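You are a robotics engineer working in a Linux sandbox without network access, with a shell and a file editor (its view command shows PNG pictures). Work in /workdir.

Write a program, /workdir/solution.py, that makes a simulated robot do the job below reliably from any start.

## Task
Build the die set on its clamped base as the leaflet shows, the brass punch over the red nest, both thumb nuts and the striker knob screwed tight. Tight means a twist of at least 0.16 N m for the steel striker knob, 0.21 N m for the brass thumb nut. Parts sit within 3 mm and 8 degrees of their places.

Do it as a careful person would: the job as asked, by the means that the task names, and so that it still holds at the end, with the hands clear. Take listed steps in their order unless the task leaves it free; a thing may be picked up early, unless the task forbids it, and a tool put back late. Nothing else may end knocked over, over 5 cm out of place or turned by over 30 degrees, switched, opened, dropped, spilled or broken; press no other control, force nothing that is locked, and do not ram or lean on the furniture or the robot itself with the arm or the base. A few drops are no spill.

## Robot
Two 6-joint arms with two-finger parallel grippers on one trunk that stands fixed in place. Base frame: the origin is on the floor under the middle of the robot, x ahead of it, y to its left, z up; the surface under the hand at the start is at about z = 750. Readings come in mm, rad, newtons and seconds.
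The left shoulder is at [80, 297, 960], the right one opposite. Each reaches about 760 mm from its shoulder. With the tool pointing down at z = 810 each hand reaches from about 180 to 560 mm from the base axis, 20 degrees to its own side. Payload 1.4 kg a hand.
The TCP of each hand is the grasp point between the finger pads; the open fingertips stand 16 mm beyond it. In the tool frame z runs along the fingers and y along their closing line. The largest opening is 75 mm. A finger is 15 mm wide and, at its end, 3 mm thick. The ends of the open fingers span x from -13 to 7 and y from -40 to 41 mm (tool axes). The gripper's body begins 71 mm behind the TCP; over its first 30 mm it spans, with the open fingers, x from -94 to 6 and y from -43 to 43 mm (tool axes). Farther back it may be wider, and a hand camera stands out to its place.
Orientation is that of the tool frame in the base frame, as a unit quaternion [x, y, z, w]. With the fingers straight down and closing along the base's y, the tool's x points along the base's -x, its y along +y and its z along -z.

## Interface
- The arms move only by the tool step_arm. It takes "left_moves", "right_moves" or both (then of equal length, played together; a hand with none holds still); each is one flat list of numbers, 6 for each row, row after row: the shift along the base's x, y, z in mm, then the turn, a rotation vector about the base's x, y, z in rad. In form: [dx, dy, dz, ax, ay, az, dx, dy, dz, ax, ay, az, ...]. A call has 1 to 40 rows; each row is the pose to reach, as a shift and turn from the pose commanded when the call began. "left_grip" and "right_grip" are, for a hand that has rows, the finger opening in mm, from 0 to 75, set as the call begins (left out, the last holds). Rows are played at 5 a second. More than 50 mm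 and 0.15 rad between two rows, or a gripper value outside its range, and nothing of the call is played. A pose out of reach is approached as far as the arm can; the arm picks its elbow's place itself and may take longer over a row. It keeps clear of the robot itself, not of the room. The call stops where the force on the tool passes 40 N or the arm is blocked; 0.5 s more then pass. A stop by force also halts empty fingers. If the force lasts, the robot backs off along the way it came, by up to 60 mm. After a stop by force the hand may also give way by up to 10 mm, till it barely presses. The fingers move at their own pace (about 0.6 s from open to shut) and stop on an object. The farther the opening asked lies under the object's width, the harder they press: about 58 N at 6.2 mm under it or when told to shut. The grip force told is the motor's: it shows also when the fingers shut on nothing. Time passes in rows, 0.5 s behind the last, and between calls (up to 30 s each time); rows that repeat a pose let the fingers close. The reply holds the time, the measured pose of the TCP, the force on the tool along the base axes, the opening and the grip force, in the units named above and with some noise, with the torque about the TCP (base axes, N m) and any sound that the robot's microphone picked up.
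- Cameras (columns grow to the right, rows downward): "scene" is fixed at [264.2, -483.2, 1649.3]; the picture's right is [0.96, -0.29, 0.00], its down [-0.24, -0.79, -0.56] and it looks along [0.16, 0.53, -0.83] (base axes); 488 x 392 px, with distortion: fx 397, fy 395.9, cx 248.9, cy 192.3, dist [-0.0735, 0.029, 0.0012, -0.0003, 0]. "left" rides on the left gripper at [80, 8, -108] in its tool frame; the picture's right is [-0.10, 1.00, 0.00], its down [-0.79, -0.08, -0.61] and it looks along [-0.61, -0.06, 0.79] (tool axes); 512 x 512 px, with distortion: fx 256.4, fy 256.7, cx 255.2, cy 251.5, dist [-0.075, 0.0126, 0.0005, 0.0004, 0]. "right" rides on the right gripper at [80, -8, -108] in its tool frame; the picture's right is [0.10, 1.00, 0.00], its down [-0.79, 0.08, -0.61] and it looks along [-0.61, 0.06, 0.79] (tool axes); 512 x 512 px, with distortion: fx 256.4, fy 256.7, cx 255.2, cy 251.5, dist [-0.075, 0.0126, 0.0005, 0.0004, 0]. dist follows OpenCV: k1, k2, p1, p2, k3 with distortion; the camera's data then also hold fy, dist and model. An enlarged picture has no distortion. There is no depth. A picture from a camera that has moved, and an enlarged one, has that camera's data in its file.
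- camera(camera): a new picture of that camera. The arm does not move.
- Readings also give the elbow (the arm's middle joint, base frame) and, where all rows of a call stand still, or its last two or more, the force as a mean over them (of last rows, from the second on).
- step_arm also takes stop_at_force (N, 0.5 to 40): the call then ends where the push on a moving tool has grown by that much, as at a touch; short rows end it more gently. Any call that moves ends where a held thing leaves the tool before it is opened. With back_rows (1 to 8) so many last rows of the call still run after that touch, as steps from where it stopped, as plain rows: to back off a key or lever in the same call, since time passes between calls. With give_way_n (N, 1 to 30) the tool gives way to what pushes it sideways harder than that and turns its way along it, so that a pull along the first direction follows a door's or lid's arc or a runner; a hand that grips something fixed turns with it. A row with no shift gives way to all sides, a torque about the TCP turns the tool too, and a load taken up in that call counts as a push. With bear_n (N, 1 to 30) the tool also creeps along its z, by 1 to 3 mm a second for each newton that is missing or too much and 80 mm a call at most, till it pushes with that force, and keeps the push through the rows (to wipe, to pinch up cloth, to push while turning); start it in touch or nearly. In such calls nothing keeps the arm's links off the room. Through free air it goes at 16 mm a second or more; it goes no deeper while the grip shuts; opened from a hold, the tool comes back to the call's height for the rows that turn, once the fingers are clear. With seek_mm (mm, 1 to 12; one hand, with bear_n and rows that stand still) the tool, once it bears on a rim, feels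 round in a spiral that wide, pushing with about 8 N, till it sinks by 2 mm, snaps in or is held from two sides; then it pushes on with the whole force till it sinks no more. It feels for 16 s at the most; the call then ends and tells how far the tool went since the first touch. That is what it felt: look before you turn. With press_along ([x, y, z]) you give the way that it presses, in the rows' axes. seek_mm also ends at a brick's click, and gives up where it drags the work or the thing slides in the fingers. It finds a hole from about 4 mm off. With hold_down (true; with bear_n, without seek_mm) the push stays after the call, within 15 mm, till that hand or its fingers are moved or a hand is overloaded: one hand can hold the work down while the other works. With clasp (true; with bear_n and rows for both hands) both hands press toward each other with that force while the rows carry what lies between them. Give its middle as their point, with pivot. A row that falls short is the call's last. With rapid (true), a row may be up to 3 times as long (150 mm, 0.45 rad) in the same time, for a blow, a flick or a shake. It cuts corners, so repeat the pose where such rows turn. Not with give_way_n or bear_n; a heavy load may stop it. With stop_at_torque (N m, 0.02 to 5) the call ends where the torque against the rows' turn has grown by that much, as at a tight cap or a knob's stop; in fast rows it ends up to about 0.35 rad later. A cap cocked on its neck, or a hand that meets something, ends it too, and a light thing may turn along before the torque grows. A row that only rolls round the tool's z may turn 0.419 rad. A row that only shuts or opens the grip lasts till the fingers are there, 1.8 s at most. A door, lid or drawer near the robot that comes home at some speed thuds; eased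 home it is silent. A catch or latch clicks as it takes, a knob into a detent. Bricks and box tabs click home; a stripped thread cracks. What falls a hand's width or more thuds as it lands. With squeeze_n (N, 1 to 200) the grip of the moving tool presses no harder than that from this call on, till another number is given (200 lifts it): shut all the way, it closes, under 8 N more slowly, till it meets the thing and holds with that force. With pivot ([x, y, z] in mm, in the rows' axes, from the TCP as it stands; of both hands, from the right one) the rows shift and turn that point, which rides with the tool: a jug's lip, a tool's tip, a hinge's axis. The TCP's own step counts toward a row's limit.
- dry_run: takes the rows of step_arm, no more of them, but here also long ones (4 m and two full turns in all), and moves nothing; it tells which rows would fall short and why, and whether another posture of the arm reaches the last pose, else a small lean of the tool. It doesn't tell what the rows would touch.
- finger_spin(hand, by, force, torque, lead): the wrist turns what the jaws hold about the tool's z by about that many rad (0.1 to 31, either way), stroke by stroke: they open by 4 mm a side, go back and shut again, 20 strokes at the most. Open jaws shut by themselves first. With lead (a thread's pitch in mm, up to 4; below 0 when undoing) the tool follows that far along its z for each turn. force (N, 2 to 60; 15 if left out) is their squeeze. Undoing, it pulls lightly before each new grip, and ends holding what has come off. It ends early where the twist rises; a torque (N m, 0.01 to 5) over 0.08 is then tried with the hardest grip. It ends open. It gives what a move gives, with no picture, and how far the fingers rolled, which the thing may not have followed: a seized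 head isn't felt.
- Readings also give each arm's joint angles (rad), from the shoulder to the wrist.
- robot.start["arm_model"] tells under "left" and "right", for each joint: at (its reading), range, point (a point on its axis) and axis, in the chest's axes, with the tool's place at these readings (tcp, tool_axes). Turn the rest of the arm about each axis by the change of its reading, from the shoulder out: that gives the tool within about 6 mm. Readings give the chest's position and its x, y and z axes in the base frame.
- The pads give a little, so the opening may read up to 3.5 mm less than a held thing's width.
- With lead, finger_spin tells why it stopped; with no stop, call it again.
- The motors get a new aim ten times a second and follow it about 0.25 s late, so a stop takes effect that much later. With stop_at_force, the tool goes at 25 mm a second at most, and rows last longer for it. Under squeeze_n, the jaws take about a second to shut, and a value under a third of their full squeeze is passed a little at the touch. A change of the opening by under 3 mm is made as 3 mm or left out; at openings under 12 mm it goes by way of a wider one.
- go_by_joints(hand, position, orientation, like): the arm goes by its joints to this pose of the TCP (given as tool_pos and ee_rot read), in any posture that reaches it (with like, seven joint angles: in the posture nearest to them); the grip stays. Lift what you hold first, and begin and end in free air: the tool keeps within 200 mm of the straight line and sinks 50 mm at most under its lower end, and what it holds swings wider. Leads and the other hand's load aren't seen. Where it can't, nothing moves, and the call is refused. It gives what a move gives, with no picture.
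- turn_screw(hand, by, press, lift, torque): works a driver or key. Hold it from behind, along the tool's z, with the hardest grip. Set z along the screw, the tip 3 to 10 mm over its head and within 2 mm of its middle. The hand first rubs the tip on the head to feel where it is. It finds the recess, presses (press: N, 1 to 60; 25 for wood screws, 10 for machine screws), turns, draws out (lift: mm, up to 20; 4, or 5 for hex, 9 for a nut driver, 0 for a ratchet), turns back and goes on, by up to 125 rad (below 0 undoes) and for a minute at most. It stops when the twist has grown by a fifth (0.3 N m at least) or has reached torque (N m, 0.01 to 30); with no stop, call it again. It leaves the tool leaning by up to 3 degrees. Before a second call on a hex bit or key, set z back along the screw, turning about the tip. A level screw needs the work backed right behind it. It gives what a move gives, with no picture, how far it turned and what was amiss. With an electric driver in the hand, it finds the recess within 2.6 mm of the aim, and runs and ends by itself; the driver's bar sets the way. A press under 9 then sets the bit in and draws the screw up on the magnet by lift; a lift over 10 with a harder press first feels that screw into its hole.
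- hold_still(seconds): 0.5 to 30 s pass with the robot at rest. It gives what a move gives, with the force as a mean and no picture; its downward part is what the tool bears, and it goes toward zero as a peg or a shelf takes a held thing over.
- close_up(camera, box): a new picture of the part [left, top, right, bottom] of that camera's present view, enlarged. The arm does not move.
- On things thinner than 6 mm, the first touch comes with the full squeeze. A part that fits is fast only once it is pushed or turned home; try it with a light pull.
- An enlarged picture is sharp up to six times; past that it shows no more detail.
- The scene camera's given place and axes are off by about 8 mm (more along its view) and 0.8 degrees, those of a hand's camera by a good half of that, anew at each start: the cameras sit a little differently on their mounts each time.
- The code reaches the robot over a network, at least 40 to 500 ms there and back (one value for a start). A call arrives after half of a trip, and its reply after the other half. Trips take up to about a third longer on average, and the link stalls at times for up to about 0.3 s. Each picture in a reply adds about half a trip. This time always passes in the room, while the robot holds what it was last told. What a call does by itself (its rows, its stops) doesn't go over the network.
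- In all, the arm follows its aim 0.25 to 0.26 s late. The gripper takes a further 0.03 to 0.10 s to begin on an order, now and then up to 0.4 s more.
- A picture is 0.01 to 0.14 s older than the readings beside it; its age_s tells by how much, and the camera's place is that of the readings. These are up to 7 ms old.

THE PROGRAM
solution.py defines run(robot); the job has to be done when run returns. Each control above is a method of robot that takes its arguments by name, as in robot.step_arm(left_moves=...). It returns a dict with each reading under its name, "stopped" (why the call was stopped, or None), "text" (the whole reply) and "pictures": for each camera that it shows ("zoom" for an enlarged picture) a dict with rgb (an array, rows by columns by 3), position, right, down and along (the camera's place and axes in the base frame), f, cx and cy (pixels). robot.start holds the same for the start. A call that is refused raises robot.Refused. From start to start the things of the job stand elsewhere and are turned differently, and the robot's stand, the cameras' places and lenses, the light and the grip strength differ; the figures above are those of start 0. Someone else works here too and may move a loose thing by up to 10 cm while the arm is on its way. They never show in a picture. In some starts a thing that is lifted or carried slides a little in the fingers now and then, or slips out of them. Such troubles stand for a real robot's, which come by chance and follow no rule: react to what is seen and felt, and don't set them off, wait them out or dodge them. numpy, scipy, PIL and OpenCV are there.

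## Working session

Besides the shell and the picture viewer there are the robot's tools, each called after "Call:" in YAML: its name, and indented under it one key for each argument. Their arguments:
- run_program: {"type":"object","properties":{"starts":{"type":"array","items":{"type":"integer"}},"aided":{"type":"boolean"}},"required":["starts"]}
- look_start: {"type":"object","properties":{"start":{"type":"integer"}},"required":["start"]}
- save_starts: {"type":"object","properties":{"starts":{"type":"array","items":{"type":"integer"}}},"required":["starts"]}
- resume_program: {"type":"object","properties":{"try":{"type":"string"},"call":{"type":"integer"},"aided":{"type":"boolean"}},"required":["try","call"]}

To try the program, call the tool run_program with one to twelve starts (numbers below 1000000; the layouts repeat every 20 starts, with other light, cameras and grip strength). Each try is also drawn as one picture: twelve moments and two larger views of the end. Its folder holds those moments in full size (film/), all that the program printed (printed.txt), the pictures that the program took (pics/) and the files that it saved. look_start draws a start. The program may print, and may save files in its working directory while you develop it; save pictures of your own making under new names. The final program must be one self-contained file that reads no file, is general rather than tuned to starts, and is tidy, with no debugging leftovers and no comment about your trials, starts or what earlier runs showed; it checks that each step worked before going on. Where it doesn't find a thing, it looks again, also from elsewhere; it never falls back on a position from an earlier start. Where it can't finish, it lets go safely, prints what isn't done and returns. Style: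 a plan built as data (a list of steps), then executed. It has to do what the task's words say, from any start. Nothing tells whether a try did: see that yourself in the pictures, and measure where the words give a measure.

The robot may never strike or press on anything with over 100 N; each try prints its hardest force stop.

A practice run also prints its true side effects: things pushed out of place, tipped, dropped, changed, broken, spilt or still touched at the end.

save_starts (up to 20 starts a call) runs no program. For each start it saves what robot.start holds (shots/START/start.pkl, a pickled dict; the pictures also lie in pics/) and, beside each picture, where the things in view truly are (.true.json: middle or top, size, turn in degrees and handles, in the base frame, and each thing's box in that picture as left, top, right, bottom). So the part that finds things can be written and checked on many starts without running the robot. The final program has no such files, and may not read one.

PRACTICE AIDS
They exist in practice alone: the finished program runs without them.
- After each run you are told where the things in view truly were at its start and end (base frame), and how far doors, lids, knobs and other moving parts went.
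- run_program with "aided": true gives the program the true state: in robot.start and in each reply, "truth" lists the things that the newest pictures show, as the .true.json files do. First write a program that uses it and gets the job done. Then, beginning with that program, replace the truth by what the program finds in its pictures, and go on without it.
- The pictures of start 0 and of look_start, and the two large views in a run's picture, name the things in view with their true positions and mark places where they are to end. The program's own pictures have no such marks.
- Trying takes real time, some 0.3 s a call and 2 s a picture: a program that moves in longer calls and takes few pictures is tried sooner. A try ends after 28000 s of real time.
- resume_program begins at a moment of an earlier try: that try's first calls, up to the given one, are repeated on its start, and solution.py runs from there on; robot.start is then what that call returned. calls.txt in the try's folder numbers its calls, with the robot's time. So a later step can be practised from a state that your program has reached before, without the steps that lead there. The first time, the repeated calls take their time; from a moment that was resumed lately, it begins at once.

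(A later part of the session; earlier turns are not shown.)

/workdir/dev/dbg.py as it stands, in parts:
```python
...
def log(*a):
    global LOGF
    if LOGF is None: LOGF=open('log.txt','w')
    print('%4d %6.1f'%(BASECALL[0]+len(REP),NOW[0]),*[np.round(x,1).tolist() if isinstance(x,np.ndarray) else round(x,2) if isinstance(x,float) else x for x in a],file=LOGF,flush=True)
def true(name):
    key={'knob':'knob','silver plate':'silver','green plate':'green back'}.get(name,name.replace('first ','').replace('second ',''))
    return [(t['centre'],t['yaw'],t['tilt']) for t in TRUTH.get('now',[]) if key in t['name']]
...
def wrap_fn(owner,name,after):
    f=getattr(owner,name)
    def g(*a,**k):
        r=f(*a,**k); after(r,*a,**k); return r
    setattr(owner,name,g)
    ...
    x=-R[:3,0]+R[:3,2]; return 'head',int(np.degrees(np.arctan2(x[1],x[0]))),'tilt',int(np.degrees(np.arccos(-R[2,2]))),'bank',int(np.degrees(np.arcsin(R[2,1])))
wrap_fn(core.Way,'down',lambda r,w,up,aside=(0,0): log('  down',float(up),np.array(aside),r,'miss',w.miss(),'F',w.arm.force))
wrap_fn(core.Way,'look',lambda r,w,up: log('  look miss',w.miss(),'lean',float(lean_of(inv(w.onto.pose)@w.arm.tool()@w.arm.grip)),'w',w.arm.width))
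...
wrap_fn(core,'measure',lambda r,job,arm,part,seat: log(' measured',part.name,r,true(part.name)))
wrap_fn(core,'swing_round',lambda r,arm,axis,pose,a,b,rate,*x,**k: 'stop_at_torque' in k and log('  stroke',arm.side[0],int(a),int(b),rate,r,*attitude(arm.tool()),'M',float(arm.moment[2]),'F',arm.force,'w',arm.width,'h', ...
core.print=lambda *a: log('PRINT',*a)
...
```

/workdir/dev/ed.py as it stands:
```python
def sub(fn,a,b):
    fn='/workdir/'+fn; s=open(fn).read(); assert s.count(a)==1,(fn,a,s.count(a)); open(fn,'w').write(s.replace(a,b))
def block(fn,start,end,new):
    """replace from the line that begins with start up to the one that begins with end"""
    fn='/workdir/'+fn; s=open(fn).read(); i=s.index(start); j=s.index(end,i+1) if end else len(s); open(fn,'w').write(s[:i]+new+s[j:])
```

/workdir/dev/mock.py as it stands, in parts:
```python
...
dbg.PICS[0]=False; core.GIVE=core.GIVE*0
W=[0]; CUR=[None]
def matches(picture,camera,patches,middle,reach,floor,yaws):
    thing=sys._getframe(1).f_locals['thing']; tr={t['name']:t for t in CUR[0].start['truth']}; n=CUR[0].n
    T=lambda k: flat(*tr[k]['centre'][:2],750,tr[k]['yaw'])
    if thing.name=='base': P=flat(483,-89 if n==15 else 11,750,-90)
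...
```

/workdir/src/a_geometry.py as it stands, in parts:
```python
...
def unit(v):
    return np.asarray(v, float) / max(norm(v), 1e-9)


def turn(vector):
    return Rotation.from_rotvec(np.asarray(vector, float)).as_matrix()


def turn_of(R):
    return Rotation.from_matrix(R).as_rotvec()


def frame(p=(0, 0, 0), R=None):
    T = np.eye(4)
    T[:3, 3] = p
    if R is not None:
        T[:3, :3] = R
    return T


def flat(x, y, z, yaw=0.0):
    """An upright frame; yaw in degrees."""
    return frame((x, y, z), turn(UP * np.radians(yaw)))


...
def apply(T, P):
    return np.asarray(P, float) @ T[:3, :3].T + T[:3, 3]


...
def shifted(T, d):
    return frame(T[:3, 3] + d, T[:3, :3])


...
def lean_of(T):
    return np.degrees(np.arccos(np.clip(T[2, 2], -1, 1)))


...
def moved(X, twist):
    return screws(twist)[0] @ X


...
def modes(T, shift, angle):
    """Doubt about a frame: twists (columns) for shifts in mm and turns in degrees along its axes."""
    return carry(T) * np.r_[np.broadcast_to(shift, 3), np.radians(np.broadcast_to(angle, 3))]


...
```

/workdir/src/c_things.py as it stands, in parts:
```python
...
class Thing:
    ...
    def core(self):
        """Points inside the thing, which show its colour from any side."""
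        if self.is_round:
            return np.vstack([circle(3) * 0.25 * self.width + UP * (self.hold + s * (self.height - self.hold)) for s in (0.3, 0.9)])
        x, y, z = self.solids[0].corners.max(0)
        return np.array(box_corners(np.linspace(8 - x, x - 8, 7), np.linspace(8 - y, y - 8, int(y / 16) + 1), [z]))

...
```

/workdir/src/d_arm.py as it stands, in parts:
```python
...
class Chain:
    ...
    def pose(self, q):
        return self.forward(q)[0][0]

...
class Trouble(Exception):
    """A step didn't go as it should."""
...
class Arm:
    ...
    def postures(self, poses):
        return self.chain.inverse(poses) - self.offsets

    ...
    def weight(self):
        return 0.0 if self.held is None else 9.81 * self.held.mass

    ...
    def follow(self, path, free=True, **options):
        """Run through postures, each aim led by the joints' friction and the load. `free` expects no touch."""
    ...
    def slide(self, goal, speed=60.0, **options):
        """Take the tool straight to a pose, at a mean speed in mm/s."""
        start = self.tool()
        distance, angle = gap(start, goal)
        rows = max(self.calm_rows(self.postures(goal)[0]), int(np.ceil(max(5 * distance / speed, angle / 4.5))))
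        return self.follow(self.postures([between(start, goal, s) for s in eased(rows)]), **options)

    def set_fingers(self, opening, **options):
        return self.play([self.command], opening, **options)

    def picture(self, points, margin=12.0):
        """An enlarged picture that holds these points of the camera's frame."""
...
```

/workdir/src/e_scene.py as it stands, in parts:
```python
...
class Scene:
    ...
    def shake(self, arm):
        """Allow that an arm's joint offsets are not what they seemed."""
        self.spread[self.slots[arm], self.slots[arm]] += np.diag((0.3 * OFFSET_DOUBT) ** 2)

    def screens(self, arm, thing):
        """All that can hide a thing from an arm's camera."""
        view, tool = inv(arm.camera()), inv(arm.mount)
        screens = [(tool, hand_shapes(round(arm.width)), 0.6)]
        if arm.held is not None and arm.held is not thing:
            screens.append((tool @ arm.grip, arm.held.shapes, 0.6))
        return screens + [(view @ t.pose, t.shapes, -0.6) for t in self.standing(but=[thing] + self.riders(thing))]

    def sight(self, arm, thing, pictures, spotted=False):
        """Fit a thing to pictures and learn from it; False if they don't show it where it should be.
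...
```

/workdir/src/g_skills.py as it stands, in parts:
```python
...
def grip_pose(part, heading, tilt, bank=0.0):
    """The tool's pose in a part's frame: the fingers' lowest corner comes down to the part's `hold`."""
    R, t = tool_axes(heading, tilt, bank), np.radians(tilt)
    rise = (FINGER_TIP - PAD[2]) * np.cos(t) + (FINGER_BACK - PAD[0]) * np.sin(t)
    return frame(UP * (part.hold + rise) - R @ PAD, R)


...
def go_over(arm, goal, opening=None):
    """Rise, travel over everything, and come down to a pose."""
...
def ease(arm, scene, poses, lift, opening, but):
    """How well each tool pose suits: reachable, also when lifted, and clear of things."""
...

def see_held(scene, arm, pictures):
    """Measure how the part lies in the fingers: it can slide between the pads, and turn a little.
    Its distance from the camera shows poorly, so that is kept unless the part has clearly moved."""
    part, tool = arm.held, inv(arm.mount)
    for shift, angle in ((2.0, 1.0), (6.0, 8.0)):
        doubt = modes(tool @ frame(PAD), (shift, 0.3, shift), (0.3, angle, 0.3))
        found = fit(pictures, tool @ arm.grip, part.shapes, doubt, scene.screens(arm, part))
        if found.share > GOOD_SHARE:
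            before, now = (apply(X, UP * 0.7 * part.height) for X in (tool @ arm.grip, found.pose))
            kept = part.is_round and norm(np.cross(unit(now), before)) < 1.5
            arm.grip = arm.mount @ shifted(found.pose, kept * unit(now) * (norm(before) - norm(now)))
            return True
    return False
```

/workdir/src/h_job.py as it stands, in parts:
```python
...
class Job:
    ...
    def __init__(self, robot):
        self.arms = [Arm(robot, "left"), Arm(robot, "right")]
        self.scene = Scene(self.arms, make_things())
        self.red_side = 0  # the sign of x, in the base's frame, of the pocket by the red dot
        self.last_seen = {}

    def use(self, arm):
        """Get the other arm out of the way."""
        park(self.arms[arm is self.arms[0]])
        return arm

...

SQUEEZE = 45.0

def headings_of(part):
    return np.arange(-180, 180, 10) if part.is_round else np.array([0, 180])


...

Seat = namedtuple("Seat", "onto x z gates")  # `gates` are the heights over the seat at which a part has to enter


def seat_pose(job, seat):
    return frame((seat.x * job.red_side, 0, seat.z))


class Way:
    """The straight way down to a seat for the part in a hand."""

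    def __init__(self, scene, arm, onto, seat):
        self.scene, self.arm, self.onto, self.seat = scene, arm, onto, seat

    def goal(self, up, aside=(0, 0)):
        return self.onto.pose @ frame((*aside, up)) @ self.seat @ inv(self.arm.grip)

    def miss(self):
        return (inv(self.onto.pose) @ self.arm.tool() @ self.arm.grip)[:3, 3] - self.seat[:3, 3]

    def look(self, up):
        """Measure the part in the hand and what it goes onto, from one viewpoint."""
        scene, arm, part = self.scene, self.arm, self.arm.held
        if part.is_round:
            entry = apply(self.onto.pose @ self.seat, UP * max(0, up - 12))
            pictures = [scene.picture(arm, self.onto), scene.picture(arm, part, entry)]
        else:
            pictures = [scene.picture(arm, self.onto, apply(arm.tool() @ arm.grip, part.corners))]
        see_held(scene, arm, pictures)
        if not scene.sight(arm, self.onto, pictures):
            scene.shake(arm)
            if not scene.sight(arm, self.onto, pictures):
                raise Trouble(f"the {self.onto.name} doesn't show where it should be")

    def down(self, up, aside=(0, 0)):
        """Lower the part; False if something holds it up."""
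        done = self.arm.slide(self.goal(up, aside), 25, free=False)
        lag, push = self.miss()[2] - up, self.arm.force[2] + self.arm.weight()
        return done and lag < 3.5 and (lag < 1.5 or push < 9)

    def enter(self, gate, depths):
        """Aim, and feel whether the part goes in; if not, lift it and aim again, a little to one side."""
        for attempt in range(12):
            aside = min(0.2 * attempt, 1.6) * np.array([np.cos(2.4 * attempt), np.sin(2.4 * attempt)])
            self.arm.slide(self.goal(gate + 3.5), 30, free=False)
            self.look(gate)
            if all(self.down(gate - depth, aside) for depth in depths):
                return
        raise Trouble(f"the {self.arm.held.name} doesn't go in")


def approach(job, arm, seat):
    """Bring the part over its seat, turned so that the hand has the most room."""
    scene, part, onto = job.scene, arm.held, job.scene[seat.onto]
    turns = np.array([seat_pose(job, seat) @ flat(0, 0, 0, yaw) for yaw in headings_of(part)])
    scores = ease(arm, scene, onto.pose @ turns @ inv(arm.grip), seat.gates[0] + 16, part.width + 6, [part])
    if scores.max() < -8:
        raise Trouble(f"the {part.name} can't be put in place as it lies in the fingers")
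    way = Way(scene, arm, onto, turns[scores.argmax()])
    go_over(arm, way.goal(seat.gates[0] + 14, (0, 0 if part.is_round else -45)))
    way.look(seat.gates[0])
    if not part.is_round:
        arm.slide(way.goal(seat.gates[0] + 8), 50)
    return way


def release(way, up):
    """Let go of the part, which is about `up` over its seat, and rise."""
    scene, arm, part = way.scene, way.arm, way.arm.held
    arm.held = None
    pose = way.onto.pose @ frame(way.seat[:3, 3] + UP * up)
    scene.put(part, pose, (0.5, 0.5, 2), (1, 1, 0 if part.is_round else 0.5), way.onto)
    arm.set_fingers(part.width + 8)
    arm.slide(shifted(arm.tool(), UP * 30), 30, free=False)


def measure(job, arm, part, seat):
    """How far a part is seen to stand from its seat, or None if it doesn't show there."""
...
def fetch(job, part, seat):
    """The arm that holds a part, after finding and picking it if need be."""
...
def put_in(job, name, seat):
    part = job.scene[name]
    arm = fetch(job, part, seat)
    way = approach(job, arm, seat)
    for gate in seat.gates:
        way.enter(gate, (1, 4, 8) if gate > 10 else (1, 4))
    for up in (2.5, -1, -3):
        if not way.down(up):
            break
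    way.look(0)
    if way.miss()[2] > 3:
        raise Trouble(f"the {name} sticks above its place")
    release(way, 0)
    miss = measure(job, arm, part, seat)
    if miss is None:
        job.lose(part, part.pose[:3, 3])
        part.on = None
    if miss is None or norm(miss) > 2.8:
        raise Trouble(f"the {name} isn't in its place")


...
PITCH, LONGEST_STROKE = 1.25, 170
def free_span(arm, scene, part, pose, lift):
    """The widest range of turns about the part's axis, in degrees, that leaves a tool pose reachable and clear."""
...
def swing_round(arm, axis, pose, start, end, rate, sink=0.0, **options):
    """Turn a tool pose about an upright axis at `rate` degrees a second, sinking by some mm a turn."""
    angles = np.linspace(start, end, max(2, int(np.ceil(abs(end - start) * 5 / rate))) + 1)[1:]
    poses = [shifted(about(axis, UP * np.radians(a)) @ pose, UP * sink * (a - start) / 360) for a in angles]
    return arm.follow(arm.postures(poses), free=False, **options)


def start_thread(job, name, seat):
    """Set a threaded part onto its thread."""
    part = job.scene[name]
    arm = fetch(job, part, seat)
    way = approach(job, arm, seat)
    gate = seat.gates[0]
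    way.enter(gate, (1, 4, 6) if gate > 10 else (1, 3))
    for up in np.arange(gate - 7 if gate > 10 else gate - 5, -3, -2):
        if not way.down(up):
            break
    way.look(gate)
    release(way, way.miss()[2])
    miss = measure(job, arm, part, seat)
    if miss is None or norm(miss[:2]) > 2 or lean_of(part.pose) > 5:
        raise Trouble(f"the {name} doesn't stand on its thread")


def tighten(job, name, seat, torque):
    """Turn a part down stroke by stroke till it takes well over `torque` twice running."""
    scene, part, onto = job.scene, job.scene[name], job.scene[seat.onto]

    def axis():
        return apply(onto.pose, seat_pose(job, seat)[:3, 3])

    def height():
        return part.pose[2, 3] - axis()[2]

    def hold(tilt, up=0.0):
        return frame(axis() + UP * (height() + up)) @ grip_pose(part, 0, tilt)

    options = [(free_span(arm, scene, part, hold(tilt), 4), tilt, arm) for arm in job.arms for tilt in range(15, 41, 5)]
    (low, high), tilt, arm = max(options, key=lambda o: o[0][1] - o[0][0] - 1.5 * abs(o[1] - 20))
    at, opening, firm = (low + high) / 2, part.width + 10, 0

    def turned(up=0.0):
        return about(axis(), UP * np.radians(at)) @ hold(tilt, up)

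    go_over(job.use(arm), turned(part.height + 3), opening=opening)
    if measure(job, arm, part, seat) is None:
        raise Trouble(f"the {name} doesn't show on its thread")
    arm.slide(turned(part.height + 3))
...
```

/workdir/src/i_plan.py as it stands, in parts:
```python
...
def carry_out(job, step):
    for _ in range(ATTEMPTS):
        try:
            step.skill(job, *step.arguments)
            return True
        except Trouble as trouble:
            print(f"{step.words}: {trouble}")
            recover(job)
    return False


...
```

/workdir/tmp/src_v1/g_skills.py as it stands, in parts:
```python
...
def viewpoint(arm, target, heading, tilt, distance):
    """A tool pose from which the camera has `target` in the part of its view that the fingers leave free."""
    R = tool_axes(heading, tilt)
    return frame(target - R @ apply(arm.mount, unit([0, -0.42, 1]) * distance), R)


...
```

```bash
cd /workdir/dev; python3 - <<'E'
from ed import *
h='src/h_job.py'
sub(h,'SQUEEZE = 45.0','SQUEEZE = 70.0')
block(h,'class Way:','def approach','''class Way:
    """The straight way down to a seat for the part in a hand."""

    def __init__(self, scene, arm, onto, seat):
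        self.scene, self.arm, self.onto, self.seat = scene, arm, onto, seat
        self.aside, self.trim = np.zeros(3), np.zeros(3)  # where it aims, and what makes up for the arm's misses

    def goal(self, up, yaw=0.0):
        return self.onto.pose @ frame(UP * up + self.aside + self.trim) @ self.seat @ flat(0, 0, 0, yaw) @ inv(self.arm.grip)

    def miss(self):
        return (inv(self.onto.pose) @ self.arm.tool() @ self.arm.grip)[:3, 3] - self.seat[:3, 3]

    def look(self, up):
        """Measure the part in the hand and what it goes onto, from one viewpoint."""
        scene, arm, part = self.scene, self.arm, self.arm.held
        for _ in range(3):
            if part.is_round:
                entry = apply(self.onto.pose @ self.seat, UP * max(0, up - 12))
                pictures = [scene.picture(arm, self.onto), scene.picture(arm, part, entry)]
            else:
                pictures = [scene.picture(arm, self.onto, apply(arm.tool() @ arm.grip, part.corners))]
            see_held(scene, arm, pictures)
            if scene.sight(arm, self.onto, pictures):
                return
            scene.shake(arm)
        raise Trouble(f"the {self.onto.name} doesn't show where it should be")

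    def aim(self, gate, attempt):
        """Come down to just above a gate. Later attempts aim aside, most along the line of sight."""
        self.aside = np.zeros(3)
        self.arm.slide(self.goal(gate + 6), 30, free=False)
        self.look(gate)
        across = self.onto.pose[:3, :3].T @ self.arm.tool()[:3, 1]
        radius, angle = 0.3 * max(0, attempt - 1), 2.4 * attempt
        self.aside = radius * (np.cos(angle) * np.cross(across, UP) + 0.4 * np.sin(angle) * across)
        for up in (3.5, 2, 1.5, 1.5):
            self.arm.slide(self.goal(gate + up), 25, free=False)
            error = self.miss() - self.aside - UP * (gate + up)
            self.trim = np.clip(self.trim - 0.6 * error, -4, 4)
            if up < 3 and norm(error[:2]) < 0.7:
                break

    def down(self, up):
        """Lower the part; False if something holds it up."""
        done = self.arm.slide(self.goal(up), 25, free=False)
        lag, push = self.miss()[2] - up, self.arm.force[2] + self.arm.weight()
        return done and lag < 3.5 and (lag < 1.5 or push < 9)

    def enter(self, gate, depths):
        """Aim, and feel whether the part goes in; if not, lift it and aim again."""
        for attempt in range(AIMS):
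            self.aim(gate, attempt)
            if all(self.down(gate - depth) for depth in depths):
                return
        raise Trouble(f"the {self.arm.held.name} doesn't go in")

    def catch(self):
        """Press the part onto its thread and turn it a little; True if it then stays under a light pull."""
        for yaws, up in (([0, 0, 0], -1), ([0, 0, 0], -4), (np.linspace(0, -FIRST_TURN, 7), -4)):
            self.arm.follow(self.arm.postures([self.goal(THREAD + up, yaw) for yaw in yaws]), free=False)
        pressed = self.miss()[2]
        self.arm.slide(self.goal(THREAD + 7, -FIRST_TURN), 20, free=False)
        caught = self.miss()[2] < min(pressed, THREAD) + 4
        if caught:
            self.arm.slide(self.goal(THREAD, -FIRST_TURN), 20, free=False)
        return caught


''')
sub(h,'''Seat = namedtuple("Seat", "onto x z gates")  # `gates` are the heights over the seat at which a part has to enter
''','''Seat = namedtuple("Seat", "onto x z gates")  # `gates` are the heights over the seat at which a part has to enter
AIMS = 12
THREAD, FIRST_TURN = 7.5, 30  # how far over its seat a part's thread begins, and the degrees that catch it
''')
block(h,'def approach','def release','''def approach(job, arm, seat, yaws=(0,)):
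    """Bring the part over its seat, turned so that the hand has the most room, also for further `yaws`."""
    scene, part, onto = job.scene, arm.held, job.scene[seat.onto]
    turns = np.array([seat_pose(job, seat) @ flat(0, 0, 0, yaw) for yaw in headings_of(part)])
    scores = np.min([ease(arm, scene, onto.pose @ turns @ flat(0, 0, 0, yaw) @ inv(arm.grip), seat.gates[0] + 16,
                          part.width + 6, [part]) for yaw in yaws], axis=0)
    if scores.max() < -8:
        raise Trouble(f"the {part.name} can't be put in place as it lies in the fingers")
    way = Way(scene, arm, onto, turns[scores.argmax()])
    go_over(arm, shifted(way.goal(seat.gates[0] + 14), onto.pose[:3, 1] * (0 if part.is_round else -45)))
    way.look(seat.gates[0])
    if not part.is_round:
        arm.slide(way.goal(seat.gates[0] + 10), 50)
    return way


''')
sub(h,'''        way.enter(gate, (1, 4, 8) if gate > 10 else (1, 4))
    for up in (2.5, -1, -3):
        if not way.down(up):
            break
    way.look(0)
    if way.miss()[2] > 3:
''','''        way.enter(gate, (1.5, 4, 8) if gate > 10 else (1.5, 5))
    for up in (2.5, -1, -3):
        if not way.down(up):
            break
    if way.miss()[2] > min(8, seat.gates[-1] / 2):
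''')
block(h,'def start_thread',None,'''def start_thread(job, name, seat):
    """Set a threaded part onto its thread, and turn it till that has caught."""
    part, gate = job.scene[name], seat.gates[0]
    arm = fetch(job, part, seat)
    way = approach(job, arm, seat, (0, -FIRST_TURN))
    for attempt in range(AIMS):
        way.aim(gate, attempt)
        if all(way.down(up) for up in np.arange(gate - 1.5, THREAD, -2.5)) and way.catch():
            break
    else:
        raise Trouble(f"the {name} doesn't take its thread")
    release(way, THREAD)
    miss = measure(job, arm, part, seat)
    if miss is None or norm(miss[:2]) > 1.5 or lean_of(part.pose) > 5:
        raise Trouble(f"the {name} doesn't stand on its thread")


def tighten(job, name, seat, torque):
    """Turn a part down stroke by stroke till it stops, and then takes well over `torque` twice running."""
    scene, part, onto = job.scene, job.scene[name], job.scene[seat.onto]

    def axis():
        return apply(onto.pose, seat_pose(job, seat)[:3, 3])

    def hold(tilt, angle=0.0, up=0.0):
        return frame(axis() + UP * (height + up)) @ grip_pose(part, angle, tilt)

    height = np.clip(part.pose[2, 3] - axis()[2], 0, THREAD)
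    options = [(free_span(arm, scene, part, hold(tilt), 4), tilt, arm) for arm in job.arms for tilt in range(15, 41, 5)]
    (low, high), tilt, arm = max(options, key=lambda o: o[0][1] - o[0][0] - 1.5 * abs(o[1] - 20))
    middle = at = (low + high) / 2
    opening, stops = part.width + 10, 0
    go_over(job.use(arm), hold(tilt, at, part.height + 3), opening=opening)
    if measure(job, arm, part, seat) is None:
        raise Trouble(f"the {name} doesn't show on its thread")
    arm.slide(hold(tilt, at, part.height + 3))
    arm.slide(hold(tilt, at), 25, free=False)
    for stroke in range(40):
        start = high - 15 * stops
        swing_round(arm, axis(), hold(tilt), at, start, 50, opening=opening)
        if stroke % 6 == 0:
            scene.look(arm, onto)
            arm.slide(hold(tilt, start), 25, free=False)
        arm.set_fingers(0, squeeze_n=SQUEEZE if stops else 30)
        if abs(arm.width - part.width) > 5:
            raise Trouble(f"the fingers didn't close on the {name}")
        rate, limit = (10, 1.7 * torque) if stops else (30 if height < 1.5 else 45, torque)
        through = swing_round(arm, axis(), hold(tilt), start, low, rate, PITCH, stop_at_torque=limit)
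        at = start + np.degrees(turn_of(arm.tool()[:3, :3] @ hold(tilt, start)[:3, :3].T)[2])
        arm.set_fingers(opening)
        height = max(0.0, height - PITCH * (start - at) / 360)
        scene.put(part, onto.pose @ seat_pose(job, seat) @ frame(UP * height), (0.3, 0.3, 1.5), 0.3, onto)
        stops = 0 if through else 1 if start - at > 35 else stops + 1
        if stops == 3:
            break
    swing_round(arm, axis(), hold(tilt), at, middle, 40, opening=opening + 4)
    arm.slide(shifted(arm.tool(), UP * 25), 30, free=False)
    miss = measure(job, arm, part, seat)
    if stops < 3 or miss is None or miss[2] > 2:
        raise Trouble(f"the {name} doesn't come tight on its seat")
''')
block('src/g_skills.py','def see_held',None,'''def see_held(scene, arm, pictures):
    """Measure how the part lies in the fingers: it can slide between the pads, and turn.
    Its distance from the camera shows poorly, so that is kept unless the part has clearly moved."""
    part, tool = arm.held, inv(arm.mount)
    for shift, angle in ((2.0, 1.0), (6.0, 8.0), (6.0, 35.0)):
        doubt = modes(tool @ frame(PAD), (shift, 0.3, shift), (0.3, angle, 0.3))
        found = fit(pictures, tool @ arm.grip, part.shapes, doubt, scene.screens(arm, part))
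        if found.share > 0.55:
            before, now = (apply(X, UP * 0.7 * part.height) for X in (tool @ arm.grip, found.pose))
            kept = part.is_round and norm(np.cross(unit(now), before)) < 1.5
            arm.grip = arm.mount @ shifted(found.pose, kept * unit(now) * (norm(before) - norm(now)))
            return True
    return False
''')
sub('dev/dbg.py',"""lambda r,w,up,aside=(0,0): log('  down',float(up),np.array(aside),r,'miss',w.miss(),'F',w.arm.force))""","""lambda r,w,up: log('  down',float(up),r,'miss',w.miss(),'F',w.arm.force))
wrap_fn(core.Way,'aim',lambda r,w,gate,n: log('  aim',gate,n,'aside',w.aside[:2],'trim',w.trim,'miss',w.miss()))
wrap_fn(core.Way,'catch',lambda r,w: log('  catch',r,'miss',w.miss(),'readings z',[R[2][w.arm.side+'_tool_pos'][2] for R in REP[-5:] if R[0]=='step_arm'],true(w.arm.held.name)))""")
sub('dev/dbg.py',"float(sys._getframe(2).f_locals['height']())","float(sys._getframe(2).f_locals['height'])")
E
grep -h "held" ../runs/018_start*/log.txt | awk '{for(i=1;i<=NF;i++) if($i=="share") print $7,$(i+1)}' | sed 's/^first//;s/^second//' | sort -k2 -n | head -12; sed -i 's/s.r\[.stopped.\]=.torque. if .stop_at_torque. in k else None/s.r["stopped"]="torque" if "stop_at_torque" in k else None/' mock.py
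python3 - <<'E'
from ed import *
sub('dev/mock.py',"W=[0]; CUR=[None]","""W=[0]; CUR=[None]
_catch=core.Way.catch; core.Way.catch=lambda w: (_catch(w),True)[1]
_sw=core.swing_round; core.swing_round=lambda arm,axis,pose,a,b,*r,**k: _sw(arm,axis,pose,a,a-12 if k.get('stop_at_torque',0)>.25 else b,*r,**k)
_m=core.measure; core.measure=lambda *a: _m(*a)*0""")
sub('dev/dbg.py',"true(sys._getframe(2).f_locals['part'].name)))","true(sys._getframe(2).f_locals['part'].name) if 'part' in sys._getframe(2).f_locals else ''))")
E
python3 mock.py 0 15
```

```text
punch 0.44
share 0.57
share 0.58
share 0.59
share 0.6
share 0.61
share 0.61
share 0.61
share 0.62
share 0.63
share 0.65
punch 0.67
0 sim s 1109 calls 512 pics 199 cpu 23 ['The die set is built.\n']
15 sim s 1175 calls 549 pics 213 cpu 27 ['The die set is built.\n']
```

```bash
cd /workdir/dev; python3 - <<'E'
from ed import *
block('src/g_skills.py','def see_held',None,'''def see_held(scene, arm, pictures):
    """Measure how the part lies in the fingers: it can slide between the pads, and turn.
    Its distance from the camera shows poorly, so that is kept unless the part has clearly moved."""
    part, tool, best = arm.held, inv(arm.mount), None
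    for shift, angle in ((2.0, 1.0), (6.0, 8.0), (6.0, 35.0)):
        doubt = modes(tool @ frame(PAD), (shift, 0.3, shift), (0.3, angle, 0.3))
        found = fit(pictures, tool @ arm.grip, part.shapes, doubt, scene.screens(arm, part))
        if best is None or found.share > best.share + 0.07:
            best = found
        if best.share > 0.62:
            break
    if best.share < GOOD_SHARE:
        return False
    before, now = (apply(X, UP * 0.7 * part.height) for X in (tool @ arm.grip, best.pose))
    kept = part.is_round and norm(np.cross(unit(now), before)) < 1.5
    arm.grip = arm.mount @ shifted(best.pose, kept * unit(now) * (norm(before) - norm(now)))
    return True
''')
sub('src/h_job.py','''            see_held(scene, arm, pictures)
            if scene.sight(arm, self.onto, pictures):
                return
            scene.shake(arm)
        raise Trouble(f"the {self.onto.name} doesn't show where it should be")''','''            unseen = self.onto if see_held(scene, arm, pictures) else part
            if unseen is self.onto and scene.sight(arm, self.onto, pictures):
                return
            scene.shake(arm)
        raise Trouble(f"the {unseen.name} doesn't show where it should be")''')
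sub('src/i_plan.py','except Trouble as trouble:','except (Trouble, job.robot.Refused) as trouble:')
sub('src/h_job.py','''        self.arms = [Arm(robot, "left"), Arm(robot, "right")]
''','''        self.robot, self.arms = robot, [Arm(robot, "left"), Arm(robot, "right")]
''')
E
python3 mock.py 3; cat > ../solution.py <<'E'
import os, sys
os.environ['OMP_NUM_THREADS']=os.environ['OPENBLAS_NUM_THREADS']='1'
sys.path.insert(0,'/workdir/dev')
import dbg
def run(robot): dbg.run(robot)
E
cp ../solution.py sol_dev.py
```

```text
3 sim s 998 calls 447 pics 179 cpu 25 ['The die set is built.\n']
```

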